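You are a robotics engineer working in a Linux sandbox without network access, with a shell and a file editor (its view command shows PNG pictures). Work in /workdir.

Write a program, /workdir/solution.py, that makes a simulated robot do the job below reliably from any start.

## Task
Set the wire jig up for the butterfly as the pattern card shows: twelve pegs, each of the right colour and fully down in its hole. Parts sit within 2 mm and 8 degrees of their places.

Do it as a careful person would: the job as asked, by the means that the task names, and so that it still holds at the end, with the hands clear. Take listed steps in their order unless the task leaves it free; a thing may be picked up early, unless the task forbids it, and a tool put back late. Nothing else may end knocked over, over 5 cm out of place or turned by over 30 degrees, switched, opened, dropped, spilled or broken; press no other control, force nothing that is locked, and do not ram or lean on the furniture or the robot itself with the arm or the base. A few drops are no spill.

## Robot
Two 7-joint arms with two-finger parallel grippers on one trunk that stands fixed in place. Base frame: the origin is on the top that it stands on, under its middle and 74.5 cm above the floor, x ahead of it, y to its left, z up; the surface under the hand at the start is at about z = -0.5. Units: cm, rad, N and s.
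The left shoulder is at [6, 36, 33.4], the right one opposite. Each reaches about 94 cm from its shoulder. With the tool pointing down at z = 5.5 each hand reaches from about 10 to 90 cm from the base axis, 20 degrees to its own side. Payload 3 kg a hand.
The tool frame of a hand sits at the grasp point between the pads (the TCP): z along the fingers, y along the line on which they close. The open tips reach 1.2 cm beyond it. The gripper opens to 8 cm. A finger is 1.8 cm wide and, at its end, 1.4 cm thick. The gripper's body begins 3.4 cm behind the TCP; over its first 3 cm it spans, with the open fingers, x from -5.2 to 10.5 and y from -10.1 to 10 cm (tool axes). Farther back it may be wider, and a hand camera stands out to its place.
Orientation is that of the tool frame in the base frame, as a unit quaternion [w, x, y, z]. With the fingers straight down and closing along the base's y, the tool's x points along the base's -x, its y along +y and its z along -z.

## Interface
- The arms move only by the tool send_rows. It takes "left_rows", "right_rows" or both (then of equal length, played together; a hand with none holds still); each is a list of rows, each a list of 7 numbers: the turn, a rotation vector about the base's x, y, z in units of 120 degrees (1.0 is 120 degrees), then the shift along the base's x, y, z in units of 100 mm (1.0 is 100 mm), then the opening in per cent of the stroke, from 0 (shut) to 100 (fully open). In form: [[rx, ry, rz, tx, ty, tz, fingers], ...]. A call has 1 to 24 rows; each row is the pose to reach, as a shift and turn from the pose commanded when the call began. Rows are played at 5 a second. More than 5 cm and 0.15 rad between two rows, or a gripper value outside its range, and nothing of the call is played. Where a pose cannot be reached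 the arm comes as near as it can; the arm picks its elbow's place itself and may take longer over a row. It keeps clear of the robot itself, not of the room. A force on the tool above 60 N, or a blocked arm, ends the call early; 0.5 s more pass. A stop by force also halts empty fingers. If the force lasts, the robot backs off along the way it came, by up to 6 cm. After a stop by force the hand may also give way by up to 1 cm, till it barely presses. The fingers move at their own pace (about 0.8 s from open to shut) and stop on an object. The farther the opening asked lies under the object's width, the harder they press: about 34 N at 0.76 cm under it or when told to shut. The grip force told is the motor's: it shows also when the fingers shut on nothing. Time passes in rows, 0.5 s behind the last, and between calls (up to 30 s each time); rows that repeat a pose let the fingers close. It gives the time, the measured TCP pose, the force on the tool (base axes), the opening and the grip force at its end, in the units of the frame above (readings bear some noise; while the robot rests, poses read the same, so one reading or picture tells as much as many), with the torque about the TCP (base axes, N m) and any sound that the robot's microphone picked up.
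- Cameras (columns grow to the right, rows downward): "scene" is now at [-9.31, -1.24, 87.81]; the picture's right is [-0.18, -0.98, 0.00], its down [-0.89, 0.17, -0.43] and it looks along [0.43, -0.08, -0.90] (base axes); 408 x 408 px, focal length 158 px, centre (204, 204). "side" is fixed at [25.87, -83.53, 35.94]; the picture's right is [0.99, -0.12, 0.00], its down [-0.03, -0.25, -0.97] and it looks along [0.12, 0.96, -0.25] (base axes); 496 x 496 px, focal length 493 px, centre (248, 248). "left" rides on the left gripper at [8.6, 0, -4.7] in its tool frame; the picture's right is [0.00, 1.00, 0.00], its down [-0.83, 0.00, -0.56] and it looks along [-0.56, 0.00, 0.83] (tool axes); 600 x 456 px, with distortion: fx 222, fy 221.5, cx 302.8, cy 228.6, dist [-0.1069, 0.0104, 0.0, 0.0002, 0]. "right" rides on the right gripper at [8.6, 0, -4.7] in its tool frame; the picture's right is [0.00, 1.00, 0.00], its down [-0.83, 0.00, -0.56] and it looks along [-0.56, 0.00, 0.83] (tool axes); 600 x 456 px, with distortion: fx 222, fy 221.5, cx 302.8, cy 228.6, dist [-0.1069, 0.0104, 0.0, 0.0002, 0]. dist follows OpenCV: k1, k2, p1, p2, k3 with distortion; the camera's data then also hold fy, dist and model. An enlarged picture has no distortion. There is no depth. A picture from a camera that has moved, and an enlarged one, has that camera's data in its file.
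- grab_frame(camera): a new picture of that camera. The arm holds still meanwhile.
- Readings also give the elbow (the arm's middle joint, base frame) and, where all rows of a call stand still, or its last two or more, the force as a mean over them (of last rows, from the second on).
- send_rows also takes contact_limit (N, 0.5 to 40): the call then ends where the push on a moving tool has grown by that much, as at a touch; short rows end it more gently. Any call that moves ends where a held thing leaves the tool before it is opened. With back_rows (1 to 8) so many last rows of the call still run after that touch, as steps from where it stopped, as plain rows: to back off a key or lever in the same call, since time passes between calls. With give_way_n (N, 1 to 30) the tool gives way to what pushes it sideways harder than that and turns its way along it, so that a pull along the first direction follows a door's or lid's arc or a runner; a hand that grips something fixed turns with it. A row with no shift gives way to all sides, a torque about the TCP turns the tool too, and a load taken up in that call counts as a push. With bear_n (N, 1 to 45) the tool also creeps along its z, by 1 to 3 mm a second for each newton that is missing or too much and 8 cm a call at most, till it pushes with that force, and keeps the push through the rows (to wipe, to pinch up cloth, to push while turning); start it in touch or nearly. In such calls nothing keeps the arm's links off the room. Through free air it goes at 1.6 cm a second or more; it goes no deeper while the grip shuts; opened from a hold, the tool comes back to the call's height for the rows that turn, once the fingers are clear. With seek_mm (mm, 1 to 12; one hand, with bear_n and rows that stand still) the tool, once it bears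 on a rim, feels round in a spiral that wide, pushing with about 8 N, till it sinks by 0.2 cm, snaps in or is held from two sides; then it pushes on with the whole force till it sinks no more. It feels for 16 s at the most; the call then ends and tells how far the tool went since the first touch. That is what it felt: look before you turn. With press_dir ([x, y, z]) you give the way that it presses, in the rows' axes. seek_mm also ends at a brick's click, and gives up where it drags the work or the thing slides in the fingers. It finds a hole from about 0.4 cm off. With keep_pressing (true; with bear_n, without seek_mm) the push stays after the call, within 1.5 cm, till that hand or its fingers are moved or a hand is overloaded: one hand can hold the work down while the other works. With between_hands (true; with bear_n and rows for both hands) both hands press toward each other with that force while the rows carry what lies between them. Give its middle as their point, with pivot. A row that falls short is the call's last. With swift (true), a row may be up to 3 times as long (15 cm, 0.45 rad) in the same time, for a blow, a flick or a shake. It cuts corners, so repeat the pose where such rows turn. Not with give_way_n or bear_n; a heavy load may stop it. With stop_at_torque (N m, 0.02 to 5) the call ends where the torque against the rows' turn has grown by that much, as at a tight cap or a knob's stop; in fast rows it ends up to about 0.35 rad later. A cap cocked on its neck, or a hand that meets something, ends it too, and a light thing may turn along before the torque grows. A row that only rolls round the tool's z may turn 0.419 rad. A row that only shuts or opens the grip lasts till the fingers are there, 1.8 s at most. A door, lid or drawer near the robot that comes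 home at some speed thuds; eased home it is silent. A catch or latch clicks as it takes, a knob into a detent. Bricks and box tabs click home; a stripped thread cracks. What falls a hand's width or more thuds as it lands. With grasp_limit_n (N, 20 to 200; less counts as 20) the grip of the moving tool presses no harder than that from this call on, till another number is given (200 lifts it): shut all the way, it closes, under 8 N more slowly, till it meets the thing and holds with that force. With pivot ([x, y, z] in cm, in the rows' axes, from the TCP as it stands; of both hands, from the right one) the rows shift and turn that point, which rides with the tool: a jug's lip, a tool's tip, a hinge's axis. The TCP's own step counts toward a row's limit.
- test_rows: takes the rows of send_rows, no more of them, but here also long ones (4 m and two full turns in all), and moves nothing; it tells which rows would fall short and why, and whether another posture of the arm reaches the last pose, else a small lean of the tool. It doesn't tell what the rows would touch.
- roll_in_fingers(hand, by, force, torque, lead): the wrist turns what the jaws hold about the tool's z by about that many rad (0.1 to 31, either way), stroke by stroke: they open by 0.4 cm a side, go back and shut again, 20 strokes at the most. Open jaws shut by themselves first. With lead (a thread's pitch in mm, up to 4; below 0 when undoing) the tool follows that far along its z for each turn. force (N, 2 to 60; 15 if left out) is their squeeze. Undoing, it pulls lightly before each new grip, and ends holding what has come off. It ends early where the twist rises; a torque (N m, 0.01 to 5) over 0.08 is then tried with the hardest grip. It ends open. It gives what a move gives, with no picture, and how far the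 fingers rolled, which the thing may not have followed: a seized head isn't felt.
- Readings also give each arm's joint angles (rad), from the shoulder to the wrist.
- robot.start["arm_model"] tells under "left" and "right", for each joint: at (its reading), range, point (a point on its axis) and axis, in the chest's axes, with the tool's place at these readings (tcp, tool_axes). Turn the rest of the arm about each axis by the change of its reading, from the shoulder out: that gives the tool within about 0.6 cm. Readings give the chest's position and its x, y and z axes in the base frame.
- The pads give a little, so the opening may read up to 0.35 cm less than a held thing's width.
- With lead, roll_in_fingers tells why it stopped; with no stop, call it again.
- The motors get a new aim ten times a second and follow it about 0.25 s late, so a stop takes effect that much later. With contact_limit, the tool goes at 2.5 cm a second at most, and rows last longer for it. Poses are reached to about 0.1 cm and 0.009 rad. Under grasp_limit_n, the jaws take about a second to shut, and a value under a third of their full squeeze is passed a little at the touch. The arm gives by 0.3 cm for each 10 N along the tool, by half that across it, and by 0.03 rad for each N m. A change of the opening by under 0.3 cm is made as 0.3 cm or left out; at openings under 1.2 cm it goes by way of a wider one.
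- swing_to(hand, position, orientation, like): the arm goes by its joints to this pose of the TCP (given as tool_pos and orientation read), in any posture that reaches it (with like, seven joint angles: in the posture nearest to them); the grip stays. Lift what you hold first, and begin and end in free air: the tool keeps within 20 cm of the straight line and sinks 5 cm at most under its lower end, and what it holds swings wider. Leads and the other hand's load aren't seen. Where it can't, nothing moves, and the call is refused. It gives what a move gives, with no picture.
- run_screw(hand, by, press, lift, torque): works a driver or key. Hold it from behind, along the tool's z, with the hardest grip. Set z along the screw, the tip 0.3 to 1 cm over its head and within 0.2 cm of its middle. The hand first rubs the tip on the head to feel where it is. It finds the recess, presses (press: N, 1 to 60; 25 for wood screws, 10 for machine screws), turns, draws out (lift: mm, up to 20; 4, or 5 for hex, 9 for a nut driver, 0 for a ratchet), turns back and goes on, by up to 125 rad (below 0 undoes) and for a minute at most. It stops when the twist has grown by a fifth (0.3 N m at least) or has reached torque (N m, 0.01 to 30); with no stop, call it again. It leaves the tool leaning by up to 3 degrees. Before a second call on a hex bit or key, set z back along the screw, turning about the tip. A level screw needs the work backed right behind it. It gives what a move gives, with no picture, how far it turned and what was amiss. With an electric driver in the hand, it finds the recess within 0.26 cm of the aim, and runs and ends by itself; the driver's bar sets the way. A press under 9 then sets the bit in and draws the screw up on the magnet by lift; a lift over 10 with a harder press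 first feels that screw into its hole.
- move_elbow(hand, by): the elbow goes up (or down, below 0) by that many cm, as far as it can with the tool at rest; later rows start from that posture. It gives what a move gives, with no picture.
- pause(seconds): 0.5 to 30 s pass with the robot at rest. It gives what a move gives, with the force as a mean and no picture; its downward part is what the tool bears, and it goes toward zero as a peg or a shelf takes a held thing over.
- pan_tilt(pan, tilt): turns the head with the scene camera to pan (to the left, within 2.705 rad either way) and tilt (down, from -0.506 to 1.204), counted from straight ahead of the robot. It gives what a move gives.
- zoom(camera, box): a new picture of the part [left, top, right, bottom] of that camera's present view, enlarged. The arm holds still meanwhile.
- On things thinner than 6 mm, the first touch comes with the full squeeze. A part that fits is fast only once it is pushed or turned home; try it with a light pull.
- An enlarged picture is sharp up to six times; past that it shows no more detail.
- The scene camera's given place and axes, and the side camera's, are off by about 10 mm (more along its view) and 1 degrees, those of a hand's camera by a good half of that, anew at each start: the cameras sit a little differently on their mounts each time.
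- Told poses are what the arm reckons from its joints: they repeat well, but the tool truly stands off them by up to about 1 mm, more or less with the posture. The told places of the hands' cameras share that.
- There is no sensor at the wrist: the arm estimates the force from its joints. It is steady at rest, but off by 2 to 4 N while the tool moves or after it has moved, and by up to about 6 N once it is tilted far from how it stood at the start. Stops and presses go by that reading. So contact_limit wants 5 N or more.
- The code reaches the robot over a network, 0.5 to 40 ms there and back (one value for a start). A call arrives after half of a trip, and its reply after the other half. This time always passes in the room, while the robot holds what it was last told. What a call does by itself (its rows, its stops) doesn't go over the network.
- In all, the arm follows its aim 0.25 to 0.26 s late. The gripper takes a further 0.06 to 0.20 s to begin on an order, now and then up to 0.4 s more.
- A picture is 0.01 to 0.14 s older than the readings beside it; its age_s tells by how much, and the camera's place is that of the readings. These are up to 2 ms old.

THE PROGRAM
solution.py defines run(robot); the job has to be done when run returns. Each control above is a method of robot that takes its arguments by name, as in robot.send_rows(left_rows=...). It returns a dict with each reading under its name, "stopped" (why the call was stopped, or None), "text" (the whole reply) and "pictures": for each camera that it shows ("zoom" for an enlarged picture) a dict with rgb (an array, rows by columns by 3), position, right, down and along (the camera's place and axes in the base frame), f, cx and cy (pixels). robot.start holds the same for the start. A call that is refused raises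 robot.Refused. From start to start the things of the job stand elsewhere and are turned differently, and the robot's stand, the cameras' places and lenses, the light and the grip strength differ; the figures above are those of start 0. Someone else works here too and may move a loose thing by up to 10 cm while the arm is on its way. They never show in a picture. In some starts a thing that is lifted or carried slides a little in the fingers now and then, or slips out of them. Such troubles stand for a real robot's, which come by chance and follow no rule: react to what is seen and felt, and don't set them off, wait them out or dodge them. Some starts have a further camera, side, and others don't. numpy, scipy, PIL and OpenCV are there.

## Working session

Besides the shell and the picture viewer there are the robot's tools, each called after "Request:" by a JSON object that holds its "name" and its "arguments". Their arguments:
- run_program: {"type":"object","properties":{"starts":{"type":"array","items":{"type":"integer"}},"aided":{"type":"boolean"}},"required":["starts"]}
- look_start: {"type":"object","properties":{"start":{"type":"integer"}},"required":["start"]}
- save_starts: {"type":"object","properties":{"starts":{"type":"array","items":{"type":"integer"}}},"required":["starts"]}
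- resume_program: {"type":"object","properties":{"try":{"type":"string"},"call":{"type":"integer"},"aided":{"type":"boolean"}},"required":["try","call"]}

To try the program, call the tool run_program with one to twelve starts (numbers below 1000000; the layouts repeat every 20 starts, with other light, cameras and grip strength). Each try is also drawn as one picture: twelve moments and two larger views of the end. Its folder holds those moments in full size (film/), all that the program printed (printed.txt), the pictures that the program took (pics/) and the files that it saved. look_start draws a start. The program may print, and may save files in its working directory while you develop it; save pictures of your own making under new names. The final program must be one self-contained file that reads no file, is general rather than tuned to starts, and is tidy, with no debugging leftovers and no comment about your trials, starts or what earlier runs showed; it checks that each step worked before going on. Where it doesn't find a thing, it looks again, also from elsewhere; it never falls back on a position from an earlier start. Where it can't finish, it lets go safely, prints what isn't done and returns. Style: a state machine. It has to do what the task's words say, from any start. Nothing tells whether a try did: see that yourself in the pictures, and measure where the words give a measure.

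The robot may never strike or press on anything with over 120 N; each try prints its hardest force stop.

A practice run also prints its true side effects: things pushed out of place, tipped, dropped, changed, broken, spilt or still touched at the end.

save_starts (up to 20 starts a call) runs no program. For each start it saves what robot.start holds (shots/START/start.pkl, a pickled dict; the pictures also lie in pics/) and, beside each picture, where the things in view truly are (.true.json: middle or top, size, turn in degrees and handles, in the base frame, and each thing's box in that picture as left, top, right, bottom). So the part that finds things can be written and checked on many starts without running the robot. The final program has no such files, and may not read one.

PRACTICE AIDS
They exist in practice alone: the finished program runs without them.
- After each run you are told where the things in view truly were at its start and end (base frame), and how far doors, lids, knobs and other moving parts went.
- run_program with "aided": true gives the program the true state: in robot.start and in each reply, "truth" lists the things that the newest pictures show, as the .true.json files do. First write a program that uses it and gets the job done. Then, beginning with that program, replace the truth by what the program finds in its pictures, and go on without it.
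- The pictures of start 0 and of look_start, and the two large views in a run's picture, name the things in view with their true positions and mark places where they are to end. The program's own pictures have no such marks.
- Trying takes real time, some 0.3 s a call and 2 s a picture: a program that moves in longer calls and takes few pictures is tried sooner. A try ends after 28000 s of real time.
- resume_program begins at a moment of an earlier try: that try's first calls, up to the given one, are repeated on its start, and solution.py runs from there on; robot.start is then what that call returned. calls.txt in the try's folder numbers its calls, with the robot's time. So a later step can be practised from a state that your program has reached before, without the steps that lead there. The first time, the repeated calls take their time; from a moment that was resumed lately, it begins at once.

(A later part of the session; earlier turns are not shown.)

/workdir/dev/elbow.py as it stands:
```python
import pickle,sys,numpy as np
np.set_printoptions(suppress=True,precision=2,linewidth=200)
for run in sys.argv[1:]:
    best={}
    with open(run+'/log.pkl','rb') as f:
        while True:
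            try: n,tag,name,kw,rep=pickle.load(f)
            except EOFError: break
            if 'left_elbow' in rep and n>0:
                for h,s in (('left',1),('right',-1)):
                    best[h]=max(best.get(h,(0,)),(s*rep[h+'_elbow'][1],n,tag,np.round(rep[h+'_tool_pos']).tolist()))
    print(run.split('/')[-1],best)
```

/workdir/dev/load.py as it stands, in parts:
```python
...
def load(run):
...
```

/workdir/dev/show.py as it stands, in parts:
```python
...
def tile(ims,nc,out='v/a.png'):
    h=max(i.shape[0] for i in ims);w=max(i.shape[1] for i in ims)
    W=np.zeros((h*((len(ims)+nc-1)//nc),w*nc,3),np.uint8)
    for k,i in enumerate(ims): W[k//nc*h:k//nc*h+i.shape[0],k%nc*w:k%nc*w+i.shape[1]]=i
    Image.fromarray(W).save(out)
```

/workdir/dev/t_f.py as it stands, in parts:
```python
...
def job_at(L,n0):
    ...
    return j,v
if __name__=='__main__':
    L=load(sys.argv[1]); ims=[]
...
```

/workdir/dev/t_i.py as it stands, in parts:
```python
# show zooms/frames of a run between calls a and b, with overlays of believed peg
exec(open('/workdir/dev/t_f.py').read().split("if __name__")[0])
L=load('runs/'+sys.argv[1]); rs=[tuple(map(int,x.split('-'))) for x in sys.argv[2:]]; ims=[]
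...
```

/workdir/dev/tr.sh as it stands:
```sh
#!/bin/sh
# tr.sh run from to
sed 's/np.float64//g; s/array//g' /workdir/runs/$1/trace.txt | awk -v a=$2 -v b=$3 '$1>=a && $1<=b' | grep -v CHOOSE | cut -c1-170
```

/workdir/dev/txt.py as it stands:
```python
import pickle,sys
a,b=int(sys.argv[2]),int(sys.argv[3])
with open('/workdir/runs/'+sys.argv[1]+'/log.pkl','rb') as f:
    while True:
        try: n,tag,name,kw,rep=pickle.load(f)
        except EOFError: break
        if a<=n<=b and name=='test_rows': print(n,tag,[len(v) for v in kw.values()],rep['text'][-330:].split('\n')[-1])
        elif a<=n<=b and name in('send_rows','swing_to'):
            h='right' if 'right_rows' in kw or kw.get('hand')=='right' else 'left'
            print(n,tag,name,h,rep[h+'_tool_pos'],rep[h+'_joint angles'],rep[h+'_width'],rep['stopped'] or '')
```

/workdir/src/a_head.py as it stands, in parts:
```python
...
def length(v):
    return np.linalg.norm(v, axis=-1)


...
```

View /workdir/v/a.png

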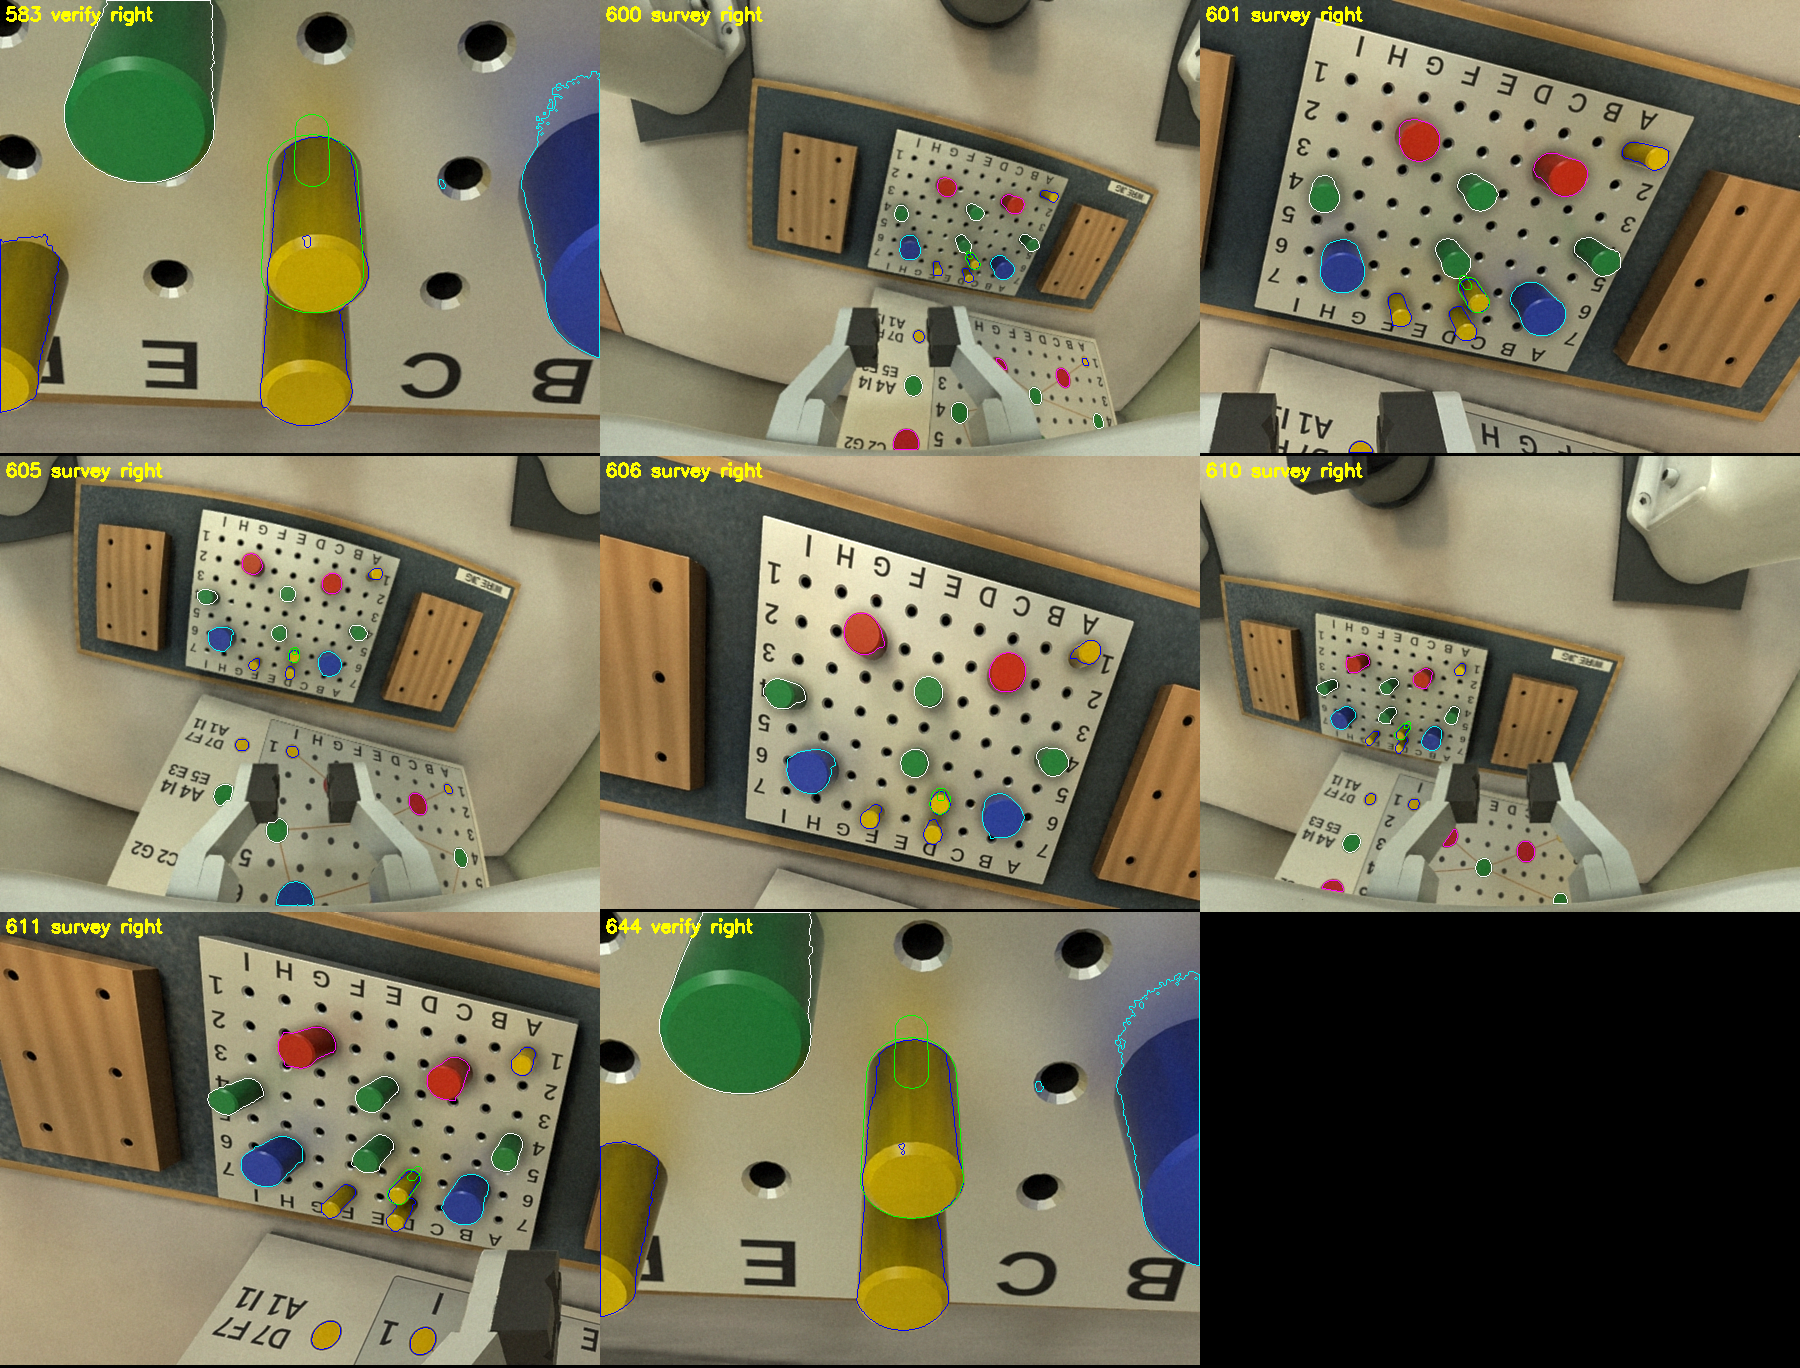

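```bash
cd /workdir && dev/tr.sh 012_start8 100 396 | grep -E "jig|seat|hold|feel True|set " ; python3 dev/txt.py 012_start8 392 395 | cut -c1-400; python3 dev/elbow.py runs/012*
```

```text
118    seat B6 [32.37  3.69  3.87] 0
122    jig [27.03 -1.29  2.07] -102.9
123    hold [0.97 0.97 0.  ] [0.07 0.   0.7 ] [32.3   3.73  7.43] err [-0.   -0.07  0.03] tilt 0/0
125    feel True [0.05 0.07 0.6 ] [-0.7 -2.   2.8]
129    set True ('blue', ([0.06, 0.03, 0.  ]), ([0.98]))
151    seat A4 [28.79  6.51  4.3 ] 0
155    jig [27.03 -1.28  2.09] -102.9
156    hold [0.93 0.95 0.05] [-0.03 -0.    1.13] [28.83  6.5   7.42] err [ 0.03 -0.1   0.02] tilt 0/1
158    feel True [-0.    0.03  0.59] [ 0.9 -0.5  1.7]
162    set True ('green', ([0.02, 0.  , 0.  ]), ([0.98]))
184    seat C2 [23.99  3.51  3.82] 0
188    jig [27.03 -1.3   2.09] -102.92
189    hold [0.98 0.98 0.  ] [-0.03  0.    0.63] [24.05  3.58  7.46] err [ 0.05 -0.02 -0.04] tilt 0/0
191    feel True [0.04 0.04 0.56] [ 1.1 -1.3  3.1]
195    set True ('red', ([0.  , 0.01, 0.  ]), ([0.98]))
217    seat A1 [22.94  7.84  3.81] 0
221    jig [27.02 -1.28  2.12] -102.88
222    hold [1. 1. 0.] [-0.03  0.    0.62] [22.97  7.88  7.49] err [ 0.07 -0.02 -0.01] tilt 0/0
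224    feel True [0.04 0.   0.51] [ 0.3 -0.6  1.8]
228    set True ('yellow', ([-0.03, -0.01,  0.  ]), ([0.95]))
250    seat E5 [28.98 -1.72  3.93] 0
254    jig [27.   -1.29  2.07] -102.81
255    hold [ 0.6   0.97 -0.1 ] [0.01 0.   0.81] [28.93 -1.72  7.33] err [ 0.03 -0.02  0.03] tilt 0/0
257    feel True [0.04 0.04 0.64] [1.3 0.1 1.3]
261    set True ('green', ([ 0.03, -0.01,  0.  ]), ([1.]))
283    seat D7 [33.23 -0.67  3.83] 0
287    jig [27.   -1.29  2.07] -102.83
288    hold [ 0.99  1.   -0.05] [-0.09  0.    0.65] [33.32 -0.64  6.61] err [ 0.02 -0.04  0.01] tilt 0/2
290    feel True [0.11 0.   0.63] [-0.2 -0.2  2.8]
294    set True ('yellow', ([ 0.04, -0.02,  0.  ]), ([0.9]))
320    seat I4 [25.2  -9.09  3.8 ] 0
324    jig [27.01 -1.23  2.06] -102.82
325    hold [0.98 0.98 0.  ] [-0.02 -0.    0.63] [25.22 -9.05  6.6 ] err [ 0.02 -0.05 -0.1 ] tilt 0/0
327    feel True [ 0.05 -0.01  0.52] [0.  0.6 1.9]
331    set True ('green', ([0.01, 0.01, 0.  ]), ([1.]))
353    seat G2 [22.28 -4.24  3.8 ] 0
357    jig [26.98 -1.24  2.06] -102.84
358    hold [1.   1.   0.05] [0.06 0.   0.64] [22.2  -4.24  6.6 ] err [ 0.   -0.04 -0.  ] tilt 0/0
360    feel True [0.02 0.01 0.56] [-0.4 -0.7  0.9]
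364    set True ('red', ([0.05, 0.01, 0.  ]), ([0.98]))
386    seat H6 [29.57 -7.98  3.81] 0
390    jig [26.99 -1.25  2.05] -102.81
391    hold [1. 1. 0.] [ 0.02 -0.    0.65] [29.52 -7.99  6.63] err [ 0.02 -0.09 -0.07] tilt 0/0
393    feel True [ 0.04 -0.01  1.47] [ 0.1 -0.3  0.2]
392 insert send_rows left [29.63, -8.06, 5.35] [0.651, 0.443, 0.37, 2.365, -0.412, 0.389, 1.374] 2.41 
393 insert send_rows left [29.62, -8.0, 4.67] [0.667, 0.461, 0.353, 2.356, -0.428, 0.387, 1.388] 2.41 stopped in row 6 (left hand): the force on the tool changed by as much as was asked; the commanded pose now lies on the row's line, as far along as the tool got
394 insert send_rows left [29.8, -8.03, 3.8] [0.696, 0.482, 0.318, 2.349, -0.429, 0.363, 1.4] 2.41 
395 insert send_rows left [29.8, -8.02, 3.79] [0.695, 0.482, 0.321, 2.349, -0.428, 0.363, 1.395] 3.29 
012_start1 {'left': (38.81, 298, 'choose', [40.0, 14.0, 33.0]), 'right': (38.8, 518, 'choose', [40.0, -14.0, 33.0])}
012_start12 {'left': (38.79, 348, 'choose', [40.0, 14.0, 33.0]), 'right': (38.79, 518, 'choose', [40.0, -14.0, 33.0])}
012_start14 {'left': (42.7, 286, 'hand_over', [36.0, 6.0, 26.0]), 'right': (46.91, 243, 'survey', [23.0, -6.0, 21.0])}
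012_start19 {'left': (38.7, 5, 'find_jig', [40.0, 14.0, 33.0]), 'right': (38.79, 496, 'choose', [40.0, -14.0, 33.0])}
012_start3 {'left': (50.9, 513, 'survey', [27.0, 11.0, 21.0]), 'right': (38.81, 41, 'calibrate', [40.0, -14.0, 33.0])}
012_start5 {'left': (43.51, 648, 'hand_over', [35.0, 6.0, 27.0]), 'right': (41.48, 645, 'hand_over', [26.0, -11.0, 20.0])}
012_start8 {'left': (40.61, 1042, 'survey', [24.0, 8.0, 21.0]), 'right': (43.49, 558, 'hand_over', [35.0, -6.0, 27.0])}
012_start9 {'left': (42.5, 256, 'hand_over', [36.0, 6.0, 26.0]), 'right': (51.99, 267, 'hand_over', [40.0, -14.0, 33.0])}
```

```bash
cd /workdir && for r in runs/012*; do echo $r; grep -E "feel True" $r/trace.txt | sed 's/[][]/ /g' | awk '$6>0.85 || $6<0.4'; grep -E "!!|set False" $r/trace.txt | sed 's/np.float64//g; s/array//g' | head -5; done; dev/tr.sh 012_start19 350 420; cat dev/load.py
```

```text
runs/012_start1
493    feel True  0.05 0.03 1.44   -0.1 -1.4  0.3 
514    set False ('yellow', ([ 0.09,  0.08, -0.01]), ([0.6 , 0.55, 0.47]))
536 !! All pegs are set as the card shows.
runs/012_start12
410    feel True  0.06 0.02 1.37   0.4 0.1 0.  
567    set False ('yellow', ([ 0.04, -0.02,  0.04]), ([0.6 , 0.8 , 0.68]))
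585 !! All pegs are set as the card shows.
runs/012_start14
238    feel True  0.1  0.   0.37   -0.1 -0.1  0.6 
575    feel True  0.01 0.01 1.39   -0.2 -0.2  1.8 
601 !! All pegs are set as the card shows.
runs/012_start19
379    feel True   0.03 -0.01  1.45    0.8  1.4 -2.6 
454    feel True  0.09 0.03 1.35    1.3  1.3 -1.7 
384    set False ('yellow', ([-0.1,  0.2,  0. ]), ([0.98]))
384 !! VERIFY: the peg does not stand in hole A1
602 !! All pegs are set as the card shows.
runs/012_start3
374    feel True  0.03 0.   1.53   -0.8  1.3  0.4 
532 !! All pegs are set as the card shows.
runs/012_start5
725    set False ('yellow', ([0.08, 0.02, 0.02]), ([0.8 , 0.72, 0.85]))
725    set False ('yellow', ([0.05, 0.03, 0.02]), ([0.77, 0.68, 0.8 ]))
760 !! All pegs are set as the card shows.
runs/012_start8
393    feel True   0.04 -0.01  1.47    0.1 -0.3  0.2 
398    set False ('blue', ([ 0.21, -0.03,  0.  ]), ([0.97]))
398 !! VERIFY: the peg does not stand in hole H6
426    set False ('yellow', ([ 0.19,  0.03, -0.28]), ([0.5 , 0.52, 0.5 ]))
583    set False ('yellow', ([0.05, 0.06, 0.  ]), ([0.87]))
583 !! VERIFY: the peg does not stand in hole D6
runs/012_start9
537 !! All pegs are set as the card shows.
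350    set True ('green', ([0.02, 0.03, 0.  ]), ([0.97]))
350 INSPECT left t 246.2
351    grasp [ 28.86 -10.06   4.02] 0 0.0 1.2 2.2 0.0
363    peg yellow [28.95 -9.83  2.94] err [-0.05 -0.03  0.04] tilt 0/0 [ 0.  0. -1.] [0.72 0.97 0.97]
363 GRIP left t 253.2
364    grasp [28.95 -9.83  4.14] 0 0.0 1.2 2.2 0.0
367    feel False [ 0.    0.01 -0.03] [2.  1.5 1.1]
371 INSERT left t 259.3
372    seat A1 [32.48  2.68  4.36] 0
376    jig [27.45 11.31  2.62] 83.49
377    hold [0.98 0.98 0.  ] [ 0.01 -0.    0.62] [32.42  2.68  7.19] err [ 0.02 -0.02  0.09] tilt 0/0
378    feel False [-0.   -0.01  0.  ] [ 1.4  1.4 -0.3]
379    feel True [ 0.03 -0.01  1.45] [ 0.8  1.4 -2.6]
381 VERIFY left t 274.4
384    set False ('yellow', ([-0.1,  0.2,  0. ]), ([0.98]))
384 !! VERIFY: the peg does not stand in hole A1
384 RECOVER left t 276.3
386 FIND_JIG left t 279.3
391    jig [27.37 11.52  2.61] 83.46
391 READ_CARD left t 281.7
396 SURVEY left t 284.8
412    jig [27.38 11.53  2.63] 83.4
412    filled 7 loose 4
412       blue [33.18 -4.37  2.83] err [ 0.08 -0.07 -0.07] tilt 0/0
412       red [33.75 -9.18  2.91] err [ 0.15 -0.08  0.01] tilt 0/0
412       yellow [32.49  2.87  3.35] err [ 0.09 -0.03  0.25] tilt 12/0
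412       yellow [38.   -3.78  2.88] err [ 0.1   0.02 -0.02] tilt 0/0
412 INSPECT left t 293.7
413    grasp [32.27  3.14  4.51] 0 0.0 1.2 2.2 0.0
import pickle,sys,time,glob,os
exec(''.join(open(f).read() for f in sorted(glob.glob('/workdir/src/*.py'))))
exec(open('/workdir/dev/show.py').read())
np.set_printoptions(suppress=True,precision=2,linewidth=200)
def load(run):
    L=[]
    with open(run+'/log.pkl','rb') as f:
        while True:
            try: e=pickle.load(f)
            except EOFError: break
            for p in e[4]['pictures'].values(): p['rgb']=cv2.imdecode(p['rgb'],1)
            L.append(e)
    return L
def pic(e): return next(iter(e[4]['pictures'].values()))
def true_peg(t):
    col=t['name'].split()[0]; c=np.array(t['centre'],float)
    a=np.radians(t['yaw']-90); tl=np.radians(t['tilt'])
    ax=np.array([np.cos(a)*np.sin(tl),np.sin(a)*np.sin(tl),-np.cos(tl)])
    return Peg(col,c-ax*STEM/2,ax)
def sil(v,p,grow=0):
    ring=CIRCLE@across(p.axis)
    pts=np.vstack([p.crown-p.axis*grow+ring*(p.radius+grow-0.05),p.shoulder+p.axis*grow+ring*(p.radius+grow)])
    m=np.zeros(v.picture['rgb'].shape[:2],np.uint8)
    if (p.middle-v.place)@v.axes[:,2]>3: cv2.fillConvexPoly(m,cv2.convexHull(np.round(v.project(pts)).astype(np.int32)),1)
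    return m>0
def sets(run):
    L=load(run); out=[]; T={}
    for e in L:
        for t in e[4].get('truth') or []: T[(t['name'],tuple(np.round(np.array(t['centre'])/0.5)))]=t
        if e[2]=='mount': out.append(dict(e[4],survey=[],pegs=[],run=run)); o=out[-1]; o['jig']=Jig(o['top'],o['yaw']); o['card']=find_card(View(cp,o['mount'],o['white']),o['jig'].table_z)
        elif e[2]=='peg': o['pegs'].append((e[4]['t'],[]))
        elif e[4]['pictures'] and e[1]=='card': cp=pic(e)
        elif e[4]['pictures'] and e[1]=='survey': o['survey'].append(View(pic(e),o['mount'],o['white']))
        elif e[4]['pictures'] and e[1].startswith('peg'): o['pegs'][-1][1].append(View(pic(e),o['mount'],pickle.load(open('/workdir/dev/zw.pkl','rb'))[run.split('_')[-1]+o['arm'][0]]))
    for o in out: o['truth']=list(T.values())
    return out
RUNS=sorted(glob.glob('/workdir/runs/00[89]_start*'))
```

```bash
cd /workdir && cat dev/elbow.py dev/txt.py; python3 dev/txt.py 012_start3 440 532 | grep -v test_rows | cut -c1-170; echo; python3 dev/txt.py 012_start9 240 275 | grep -v test_rows| cut -c1-170
```

```text
import pickle,sys,numpy as np
np.set_printoptions(suppress=True,precision=2,linewidth=200)
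for run in sys.argv[1:]:
    best={}
    with open(run+'/log.pkl','rb') as f:
        while True:
            try: n,tag,name,kw,rep=pickle.load(f)
            except EOFError: break
            if 'left_elbow' in rep and n>0:
                for h,s in (('left',1),('right',-1)):
                    best[h]=max(best.get(h,(0,)),(s*rep[h+'_elbow'][1],n,tag,np.round(rep[h+'_tool_pos']).tolist()))
    print(run.split('/')[-1],best)
import pickle,sys
a,b=int(sys.argv[2]),int(sys.argv[3])
with open('/workdir/runs/'+sys.argv[1]+'/log.pkl','rb') as f:
    while True:
        try: n,tag,name,kw,rep=pickle.load(f)
        except EOFError: break
        if a<=n<=b and name=='test_rows': print(n,tag,[len(v) for v in kw.values()],rep['text'][-330:].split('\n')[-1])
        elif a<=n<=b and name in('send_rows','swing_to'):
            h='right' if 'right_rows' in kw or kw.get('hand')=='right' else 'left'
            print(n,tag,name,h,rep[h+'_tool_pos'],rep[h+'_joint angles'],rep[h+'_width'],rep['stopped'] or '')
440 insert send_rows left [24.9, 5.84, 5.46] [1.918, 0.265, -0.707, 2.78, 0.826, 0.229, 0.417] 1.87 
441 insert send_rows left [24.91, 5.86, 3.89] [1.836, 0.332, -0.595, 2.742, 0.983, 0.216, 0.293] 1.87 stopped in row 10 (left hand): the force on the tool changed by as m
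442 insert send_rows left [24.91, 5.86, 3.88] [1.836, 0.333, -0.595, 2.742, 0.983, 0.216, 0.293] 2.77 
443 verify send_rows left [24.89, 5.89, 8.9] [2.288, 0.098, -1.183, 2.854, 0.358, 0.258, 0.759] 2.77 
446 inspect [5] every row is in reach
447 inspect [1] every row is in reach
448 inspect send_rows left [40.96, -3.97, 16.69] [1.831, 0.367, -0.979, 2.257, 0.463, 0.742, 0.525] 2.15 
451 inspect [1] every row is in reach
452 inspect send_rows left [40.96, -19.97, 16.67] [1.693, 0.702, -0.796, 1.742, 0.595, 0.958, 0.66] 2.15 
455 inspect [1] every row is in reach
456 inspect send_rows left [41.02, -11.93, 8.76] [1.676, 0.684, -0.749, 2.011, 0.707, 0.723, 0.482] 2.15 
459 grip [5] every row is in reach
460 grip [1] every row is in reach
461 grip send_rows left [40.91, -11.99, 6.21] [1.641, 0.731, -0.7, 1.997, 0.74, 0.688, 0.464] 2.15 
462 grip send_rows left [40.9, -11.97, 3.73] [1.606, 0.777, -0.653, 1.979, 0.773, 0.653, 0.445] 2.15 
465 grip send_rows left [40.89, -11.96, 3.69] [1.606, 0.777, -0.653, 1.979, 0.773, 0.653, 0.445] 1.09 
466 grip send_rows left [40.88, -11.97, 7.94] [1.662, 0.696, -0.728, 2.009, 0.71, 0.71, 0.483] 1.09 
467 insert [5] every row is in reach
468 insert [1] every row is in reach
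469 insert send_rows left [27.99, -3.79, 7.97] [1.974, 0.391, -0.801, 2.506, 0.691, 0.443, 0.572] 1.09 
473 insert send_rows left [28.06, -3.79, 5.53] [1.911, 0.466, -0.719, 2.473, 0.792, 0.426, 0.499] 1.09 
474 insert send_rows left [28.06, -3.83, 3.87] [1.848, 0.506, -0.644, 2.456, 0.864, 0.393, 0.443] 1.09 stopped in row 11 (left hand): the force on the tool changed by as 
475 insert send_rows left [28.03, -3.81, 3.79] [1.847, 0.506, -0.641, 2.456, 0.866, 0.391, 0.442] 1.99 
476 verify send_rows left [28.05, -3.77, 8.85] [2.002, 0.365, -0.84, 2.51, 0.637, 0.463, 0.611] 1.99 
479 inspect [5] every row is in reach
480 inspect [1] every row is in reach
481 inspect send_rows left [42.04, -8.78, 16.72] [1.761, 0.482, -0.899, 2.098, 0.527, 0.805, 0.536] 2.57 
484 inspect [1] every row is in reach
485 inspect send_rows left [42.0, -24.82, 16.56] [1.611, 0.831, -0.754, 1.503, 0.614, 1.059, 0.719] 2.57 
488 inspect [1] every row is in reach
489 inspect send_rows left [42.0, -16.82, 8.55] [1.63, 0.785, -0.717, 1.827, 0.707, 0.799, 0.541] 2.57 
492 grip [5] every row is in reach
493 grip [1] every row is in reach
494 grip send_rows left [41.84, -16.64, 6.25] [1.609, 0.82, -0.684, 1.822, 0.728, 0.766, 0.531] 2.57 
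495 grip send_rows left [41.86, -16.64, 3.75] [1.576, 0.867, -0.646, 1.796, 0.747, 0.75, 0.522] 2.57 
498 grip send_rows left [41.84, -16.65, 3.76] [1.576, 0.867, -0.646, 1.796, 0.747, 0.75, 0.522] 1.48 
499 grip send_rows left [41.82, -16.65, 8.0] [1.625, 0.791, -0.709, 1.829, 0.716, 0.798, 0.536] 1.48 
500 insert [5] every row is in reach
501 insert [2] every row is in reach
502 insert send_rows left [21.34, 1.42, 8.01] [2.229, 0.22, -0.941, 2.749, 0.604, 0.326, 0.717] 1.48 
506 insert send_rows left [21.3, 1.41, 5.56] [2.053, 0.307, -0.719, 2.71, 0.829, 0.283, 0.55] 1.48 
507 insert send_rows left [21.36, 1.43, 3.91] [1.963, 0.365, -0.613, 2.681, 0.939, 0.265, 0.461] 1.48 stopped in row 11 (left hand): the force on the tool changed by as m
508 insert send_rows left [21.33, 1.41, 3.88] [1.963, 0.365, -0.609, 2.679, 0.941, 0.265, 0.461] 2.38 
509 verify send_rows left [21.33, 1.41, 8.86] [2.264, 0.168, -1.002, 2.766, 0.485, 0.321, 0.803] 2.38 
512 survey [1] every row is in reach
513 survey send_rows left [27.08, 10.56, 21.2] [1.765, -0.679, -1.038, 2.766, -0.463, 0.991, 1.197] 2.38 
514 survey swing_to left [27.05, 10.55, 21.18] [0.363, -0.421, 0.464, 2.773, 0.433, 0.974, 0.494] 2.38 
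518 survey [1] every row is in reach
519 survey send_rows left [35.35, 0.28, 21.21] [0.297, 0.01, 0.531, 2.367, 0.22, 0.951, 0.686] 2.38 
523 survey [1] every row is in reach
524 survey send_rows left [25.27, -11.81, 21.24] [0.476, 0.152, 0.66, 2.236, 0.168, 0.902, 1.019] 2.38 
528 recover send_rows left [31.08, -2.1, 30.03] [0.403, -0.281, 0.564, 2.417, 0.187, 0.97, 0.838] 2.38 
529 recover swing_to left [31.03, -2.02, 29.99] [0.756, -0.244, 0.225, 2.423, 0.07, 0.956, 0.937] 2.38 
530 recover send_rows left [31.0, -2.02, 29.98] [0.752, -0.241, 0.229, 2.417, 0.065, 0.967, 0.942] 2.38 
531 recover swing_to left [31.05, -2.01, 29.98] [0.754, -0.244, 0.227, 2.423, 0.07, 0.956, 0.935] 2.38 
532 recover swing_to left [42.03, 33.05, 58.02] [0.126, -0.546, -0.028, 1.962, -0.017, 1.724, 0.098] 2.38 

240 inspect [1] every row is in reach
241 inspect send_rows right [28.27, 6.75, 7.19] [-0.157, 0.838, 1.148, 2.346, -1.196, 0.813, -2.747] 3.49 
244 grip [5] every row is in reach
245 grip [1] every row is in reach
246 grip send_rows right [28.27, 6.74, 7.19] [-0.152, 0.834, 1.147, 2.344, -1.189, 0.815, -2.721] 3.49 
247 grip send_rows right [28.32, 6.76, 2.05] [-0.049, 0.913, 0.998, 2.297, -1.318, 0.752, -2.656] 3.49 
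250 grip send_rows right [28.32, 6.73, 2.07] [-0.049, 0.911, 0.998, 2.299, -1.316, 0.752, -2.656] 2.35 
251 grip send_rows right [28.28, 6.73, 7.61] [-0.166, 0.824, 1.157, 2.353, -1.183, 0.808, -2.726] 2.35 
252 hand_over [4] every row is in reach
253 hand_over send_rows right [27.67, -7.45, 16.47] [-1.267, 0.438, 2.058, 2.813, -0.658, 0.653, -0.403] 2.35 
254 hand_over send_rows right [27.49, -10.59, 18.37] [-1.527, 0.538, 2.271, 2.882, -0.63, 0.737, 0.171] 2.35 
255 hand_over swing_to left [39.95, 13.97, 32.99] [0.545, -0.433, 0.028, 2.52, 0.01, 1.056, 0.562] 8.0 
256 hand_over send_rows left [35.9, 6.21, 26.08] [1.257, -0.361, -0.677, 2.665, 0.73, 0.773, -1.932] 3.75 
257 hand_over send_rows left [31.09, -3.03, 18.0] [1.37, 0.466, -0.81, 2.538, 1.847, 1.84, -2.806] 3.75 
260 hand_over send_rows right [29.09, -6.98, 18.37] [-1.384, 0.412, 2.192, 2.779, -0.538, 0.682, 0.138] 2.35 
263 hand_over send_rows right [29.97, -5.14, 18.38] [-1.306, 0.347, 2.145, 2.723, -0.475, 0.667, 0.106] 2.35 
264 hand_over send_rows left [30.97, -3.02, 18.0] [1.368, 0.463, -0.808, 2.539, 1.847, 1.836, -2.808] 2.35 
265 hand_over send_rows right [29.98, -5.15, 18.38] [-1.307, 0.346, 2.147, 2.724, -0.475, 0.665, 0.115] 3.25 
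266 hand_over send_rows right [27.51, -10.62, 18.39] [-1.529, 0.543, 2.269, 2.883, -0.635, 0.737, 0.173] 3.25 
267 hand_over send_rows right [40.03, -14.02, 33.01] [-1.588, 0.686, 2.269, 2.485, -0.548, 1.204, -0.117] 3.25 
268 hand_over swing_to right [42.01, -33.01, 58.06] [0.105, -0.546, -0.014, 1.962, -0.009, 1.724, 0.089] 3.25 
269 insert [8] every row is in reach
270 insert send_rows left [31.07, -2.97, 17.99] [1.7, 0.005, -0.702, 2.513, 0.003, 0.625, -1.005] 2.35 
271 insert [3] every row is in reach
272 insert send_rows left [37.8, -12.6, 9.39] [1.78, 0.656, -0.791, 2.066, 0.721, 0.709, 0.522] 2.35 
```

```bash
cd /workdir && sed -n 1,125p src/b_vision.py; cat dev/show.py dev/ed.py
```

```text
# ---------------------------------------------------------------------------- pictures

class View:
    """A picture and its camera. The mount (turn, shift) corrects the camera's told place."""

    def __init__(self, picture, mount, white):
        self.picture, self.white = picture, white
        self.size = np.array(picture["rgb"].shape[1::-1])
        self.lens = np.array([[picture["f"], 0, picture["cx"] - 0.5],
                              [0, picture.get("fy", picture["f"]), picture["cy"] - 0.5],
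                              [0, 0, 1]])
        self.distortion = np.array(picture.get("dist", np.zeros(5)), float)
        told = np.column_stack([picture["right"], picture["down"], picture["along"]])
        self.told_axes = Rotation.from_matrix(told).as_matrix()
        self.remount(mount)

    def remount(self, mount):
        self.axes = self.told_axes @ turn(mount[:3])
        self.place = self.picture["position"] + self.told_axes @ mount[3:]

    def project(self, points):
        local = (np.reshape(points, (-1, 3)) - self.place) @ self.axes
        x, y = (local[:, :2] / np.maximum(local[:, 2:], 0.1)).T
        k1, k2, p1, p2, k3 = self.distortion
        rr = x * x + y * y
        gain = 1 + rr * (k1 + rr * (k2 + rr * k3))
        bent = np.column_stack([x * gain + 2 * p1 * x * y + p2 * (rr + 2 * x * x),
                                y * gain + 2 * p2 * x * y + p1 * (rr + 2 * y * y)])
        pixels = bent * np.diag(self.lens)[:2] + self.lens[:2, 2]
        return np.clip(pixels, -1e4, 1e4).reshape(np.shape(points)[:-1] + (2,))

    def straighten(self, pixels):
        """Pixels as points (x, y, 1) in the camera's axes."""
        if not len(pixels):
            return np.zeros((0, 3))
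        flat = cv2.undistortPointsIter(np.array(pixels, float).reshape(-1, 1, 2), self.lens,
                                       self.distortion, None, None, (3, 30, 1e-9))
        return np.column_stack([flat.reshape(-1, 2), np.ones(len(flat))])

    def rays(self, pixels):
        return unit(self.straighten(pixels) @ self.axes.T)

    def on_level(self, pixels, z):
        rays = self.rays(pixels)
        return self.place + rays * (z - self.place[2]) / np.minimum(rays[:, 2:], -0.01)

    def pixel(self, point):
        """The width of a pixel at this point."""
        return length(point - self.place) / self.lens[0, 0]

    def shows(self, points, border=4):
        pixels = self.project(points)
        return ((pixels > border) & (pixels < self.size - 1 - border)).all(-1)

    def sample(self, image, points):
        """The image's values at a two-dimensional array of points."""
        return cv2.remap(image, self.project(points).astype(np.float32), None, cv2.INTER_LINEAR)

    @cached_property
    def smooth(self):
        return cv2.GaussianBlur(self.picture["rgb"].astype(np.float32), (0, 0), 0.7)

    @cached_property
    def shades(self):
        """The logarithms of the balanced colours."""
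        return np.log(self.smooth / self.white + 8).astype(np.float32)

    @cached_property
    def darkness(self):
        """How much darker each pixel is than what surrounds it, from 0 to 1."""
        grey = self.smooth.mean(2)
        return 1 - grey / (cv2.medianBlur(grey.astype(np.uint8), 31) + np.float32(1))

    @cached_property
    def spots(self):
        """The middles of the small dark marks."""
        weight = np.clip(self.darkness - 0.3, 0, 0.35)
        labels, count = ndimage.label(weight > 0)
        area = np.bincount(labels.ravel())
        small = [k for k in range(1, count + 1) if area[k] < 350]
        return np.reshape(ndimage.center_of_mass(weight, labels, small), (-1, 2))[:, ::-1]

    @cached_property
    def masks(self):
        """For each colour, the pixels that have it, told by the ratios of red, green and blue."""
        red, green, blue = np.moveaxis(self.shades, -1, 0)
        reddish, yellowish = red - green, green - blue
        masks = {"blue": (yellowish < 0.7 * reddish - 0.28) & (blue > red),
                 "red": (reddish > 0.43) & (reddish > 0.5 * yellowish + 0.22) & (red > blue + 0.25),
                 "green": (reddish < 0) & (yellowish > reddish + 0.38) & (yellowish > 0),
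                 "yellow": (np.abs(reddish - 0.2) < 0.2) & (yellowish > 0.6 * reddish + 0.47),
                 "wood": length(np.dstack([reddish - 0.23, yellowish - 0.33])) < 0.17}
        return {name: cv2.morphologyEx(mask.astype(np.uint8), cv2.MORPH_OPEN, np.ones((3, 3)))
                for name, mask in masks.items()}

    def patches(self, colour):
        """The middles of the sizeable patches of this colour."""
        _, _, stats, middles = cv2.connectedComponentsWithStats(self.masks[colour])
        return middles[1:][stats[1:, cv2.CC_STAT_AREA] > (0.02 * self.lens[0, 0]) ** 2]


# ---------------------------------------------------------------------------- jig and card

def warp(points, homography):
    return cv2.perspectiveTransform(np.array(points, float).reshape(-1, 1, 2), homography)[:, 0]


def grow_lattice(points, seed, neighbours):
    """The lattice round the seed, as its nodes and the indices of their points, or None."""
    first, *others = neighbours - seed
    normal = unit(np.array([-first[1], first[0]]))
    second = next((step for step in others if abs(unit(step) @ normal) > 0.75), None)
    if second is None:
        return None
    second = second * np.sign(second @ normal)
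    homography = np.vstack([np.column_stack([first, second, seed]), [0, 0, 1]])
    for reach, slack, least in ((1, 0.2, 7), (2, 0.15, 12), (4, 0.12, 20), (9, 0.1, 25),
                                (10, 0.09, 30), (10, 0.08, 30)):
        cells = warp(points, np.linalg.pinv(homography))
        nodes = np.round(cells)
        fits = (np.abs(nodes).max(1) <= reach) & (length(cells - nodes) < slack)
        if len(np.unique(nodes[fits], axis=0)) < least:
            return None
        homography, _ = cv2.findHomography(nodes[fits], points[fits],
                                           cv2.LMEDS if reach > 1 else 0)
from PIL import Image
def overlay(v,scale=3,box=None,pegs=()):
    im=cv2.resize(v.picture['rgb'],None,fx=scale,fy=scale,interpolation=cv2.INTER_CUBIC)
    im=np.clip(im.astype(float)*1.3,0,255).astype(np.uint8)
    for c,col in dict(blue=(0,255,255),red=(255,0,255),green=(255,255,255),yellow=(0,0,255)).items():
        m=cv2.resize(v.masks[c],None,fx=scale,fy=scale,interpolation=cv2.INTER_NEAREST)
        cv2.drawContours(im,cv2.findContours(m,cv2.RETR_LIST,cv2.CHAIN_APPROX_NONE)[0],-1,col,1)
    for p in pegs:
        ring=CIRCLE@across(p.axis)
        for pts in (np.vstack([p.crown+ring*(p.radius-BEVEL),p.crown+p.axis*BEVEL+ring*p.radius,p.shoulder+ring*p.radius]),np.vstack([p.shoulder+ring*STEM_RADIUS,p.tip+ring*STEM_RADIUS])):
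            h=cv2.convexHull(((v.project(pts)+0.5)*scale).astype(np.int32)); cv2.polylines(im,[h],True,(0,255,0),1)
    if box: im=im[box[1]*scale:box[3]*scale,box[0]*scale:box[2]*scale]
    return im
def tile(ims,nc,out='v/a.png'):
    h=max(i.shape[0] for i in ims);w=max(i.shape[1] for i in ims)
    W=np.zeros((h*((len(ims)+nc-1)//nc),w*nc,3),np.uint8)
    for k,i in enumerate(ims): W[k//nc*h:k//nc*h+i.shape[0],k%nc*w:k%nc*w+i.shape[1]]=i
    Image.fromarray(W).save(out)
import re
def sub(f,a,b,c=1):
    s=open(f).read(); assert a in s,(f,a); open(f,'w').write(s.replace(a,b,c))
def between(f,a,b,new):
    s=open(f).read(); i=s.index(a); j=s.index(b,i+1); open(f,'w').write(s[:i]+new+s[j:])
A,B,C,D,E,F=['/workdir/src/'+x+'.py' for x in ('a_head','b_vision','c_pegs','d_arms','e_plan','f_job')]
```

```bash
cd /workdir && cat > dev/t_st.py <<'E'
exec(open('/workdir/dev/t_f.py').read().split("if __name__")[0])
ims=[]
for run in sorted(glob.glob('runs/01[02]_*')):
    L=load(run); k=0
    for e in L:
        if e[2]=='zoom' and e[1] in('inspect','verify'):
            j,v=job_at(L,e[0])
            for t in e[4].get('truth') or []:
                if 'peg' in t['name'] and 'jig peg' in t['name'] and t['tilt']>30 and length(np.array(t['centre'])-j.peg.middle)<2 and k<3:
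                    k+=1; im=cv2.resize(v.picture['rgb'],None,fx=.5,fy=.5); cv2.putText(im,f'{run[5:]} {e[0]} {t["tilt"]}',(5,20),0,0.5,(255,255,0),1); ims.append(im)
tile(ims,6)
E
python3 dev/t_st.py
```

```text
(no output)
```

View /workdir/v/a.png

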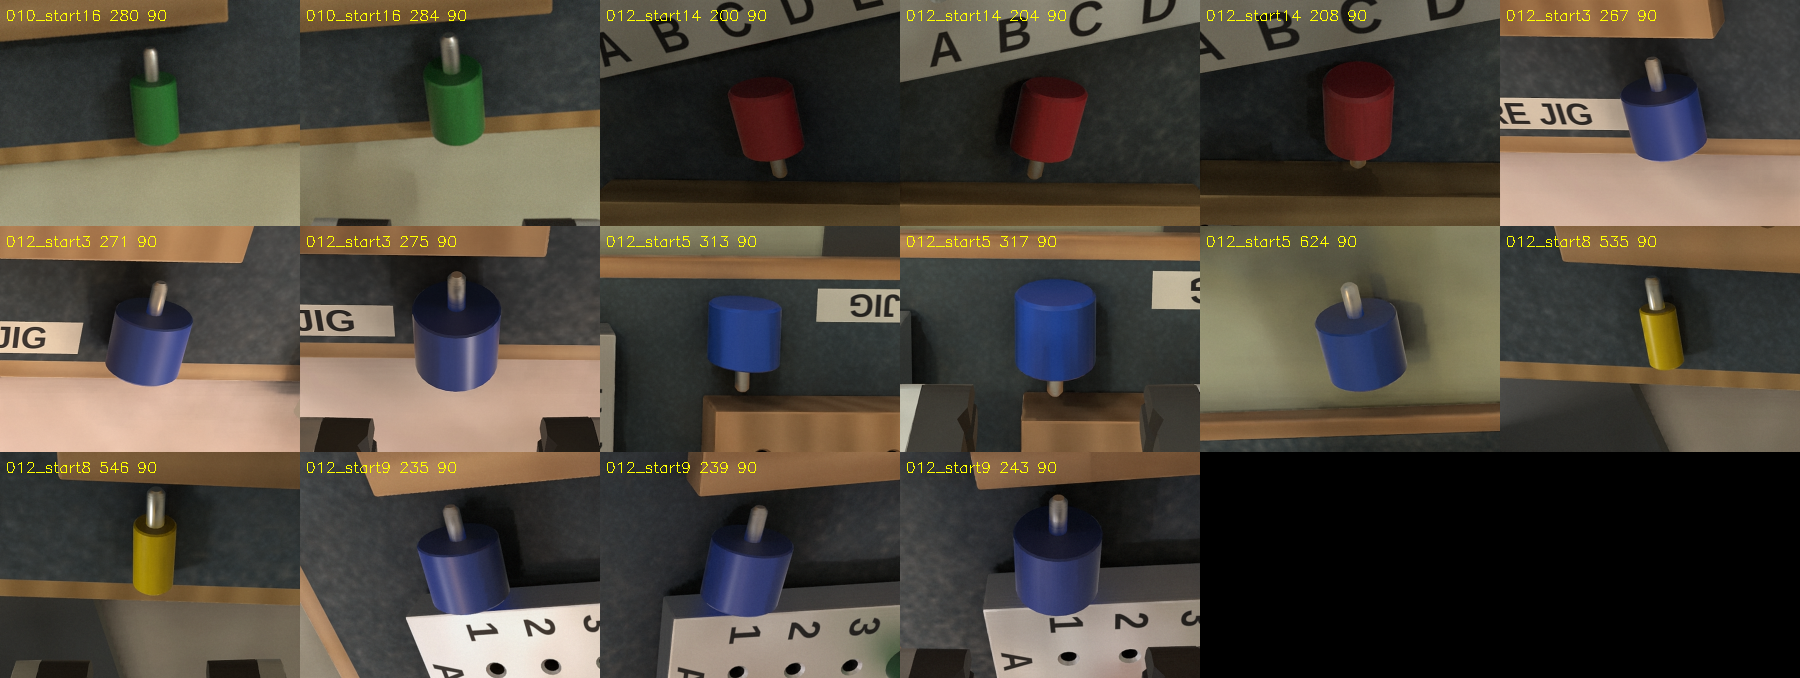

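```bash
cd /workdir && dev/tr.sh 010_start16 270 360 | head -50; cat > dev/t_st.py <<'E'
exec(open('/workdir/dev/t_f.py').read().split("if __name__")[0])
ims=[]
for run in ['runs/010_start16']:
    L=load(run); k=0
    for e in L:
        if e[2]=='zoom' and e[1] in('survey','verify') and e[0]>284:
            j,v=job_at(L,e[0])
            im=v.picture['rgb'].copy(); cv2.putText(im,f'{run[5:]} {e[0]}',(5,20),0,0.5,(255,255,0),1); ims.append(im)
tile(ims[:3]+ims[-3:],3)
E
python3 dev/t_st.py
```

```text
270 VERIFY right t 206.4
273    set True ('D7', ([0.05, 0.03, 0.  ]), [(0.92)])
273 INSPECT right t 208.4
275    grasp [29.64 22.91  2.  ] 78 1.6 2.6 0.49
284    peg green [29.75 22.83  0.87] err [ 0.05  0.13 -0.03] tilt 90/90 [-0.12 -0.99  0.  ] [0.93 0.87]
284 GRIP right t 216.1
285    grasp [29.68 22.29  1.42] 83 1.6 2.6 0
288    feel False [0.01 0.06 0.04] [-0.2  0.  -0.1]
290    held [-1.15  0.    0.55] [ 1. -0.  0.] 1.43
291 HAND_OVER right t 222.4
293    hold ((0.36666666666666664), (0.8166666666666667), ([-0.13,  0.06, -0.04]), (1.581783536822899)) [-1.28  0.06  0.52] [29.73 22.96  5.93] err [ 0.03  0.26 -0.07] ti
300    hold ((0.75), (0.6666666666666666), ([-0.25, -0.02, -0.14]), (1.854904750541134)) [-1.28  0.06  0.52] [32.96  0.86 15.13] err [-0.04  0.26  0.13] tilt 45/45
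301 !! HAND_OVER: stopped in row 14 (left hand): the arm was blocked (forearm on something outside); the commanded pose is now the measured one
301 RECOVER right t 236.2
302 !! RECOVER: stopped in row 2 (left hand): the arm was blocked; the commanded pose is now the measured one
302 RECOVER right t 237.9
303 !! RECOVER: stopped in row 2 (left hand): the arm was blocked; the commanded pose is now the measured one
303 RECOVER right t 238.8
304 !! RECOVER: stopped in row 2 (left hand): the arm was blocked; the commanded pose is now the measured one
304 RECOVER right t 240.3
305 !! RECOVER: stopped in row 2 (left hand): the arm was blocked; the commanded pose is now the measured one
305 RECOVER right t 242.0
306 !! RECOVER: stopped in row 2 (left hand): the arm was blocked; the commanded pose is now the measured one
306 RECOVER right t 243.7
307 !! RECOVER: stopped in row 2 (left hand): the arm was blocked; the commanded pose is now the measured one
307 RECOVER right t 244.7
308 !! RECOVER: stopped in row 2 (left hand): the arm was blocked; the commanded pose is now the measured one
308 RECOVER right t 245.4
309 !! RECOVER: stopped in row 2 (left hand): the arm was blocked; the commanded pose is now the measured one
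309 RECOVER right t 247.0
310 !! RECOVER: stopped in row 2 (left hand): the arm was blocked; the commanded pose is now the measured one
310 RECOVER right t 249.8
313 FIND_JIG right t 256.7
317    jig [29.7  -2.69  2.03] -96.47
317 READ_CARD right t 260.9
321 SURVEY right t 263.9
336    jig [29.7  -2.68  2.02] -96.5
336    set True ('B6', ([ 0.02, -0.01, -0.03]), [(0.72), (0.8), (0.93)])
336    set True ('C2', ([ 0.01,  0.02, -0.06]), [(0.82), (0.8), (0.77)])
336    set True ('A4', ([-0.  ,  0.05,  0.05]), [(0.6), (0.78), (0.72)])
336    set True ('A1', ([ 0.01, -0.01, -0.04]), [(0.87), (0.83), (0.97)])
336    set True ('D7', ([-0.02, -0.02,  0.08]), [(0.65), (0.78), (0.65)])
336    filled 5 loose 6
336       blue [ 28.86 -18.82   2.41] err [ 0.06 -0.02  0.11] tilt 0/0
336       red [ 28.31 -23.67   2.38] err [ 0.11 -0.07  0.08] tilt 0/0
336       green [ 24.11 -18.31   2.26] err [ 0.11 -0.11 -0.04] tilt 0/0
336       green [ 33.09 -24.18   2.41] err [0.19 0.02 0.11] tilt 0/0
336       yellow [ 33.68 -19.44   2.36] err [ 0.18 -0.04  0.06] tilt 0/0
336       yellow [ 23.52 -23.22   2.25] err [ 0.12 -0.22 -0.05] tilt 0/0
336 HAND_OVER right t 273.6
```

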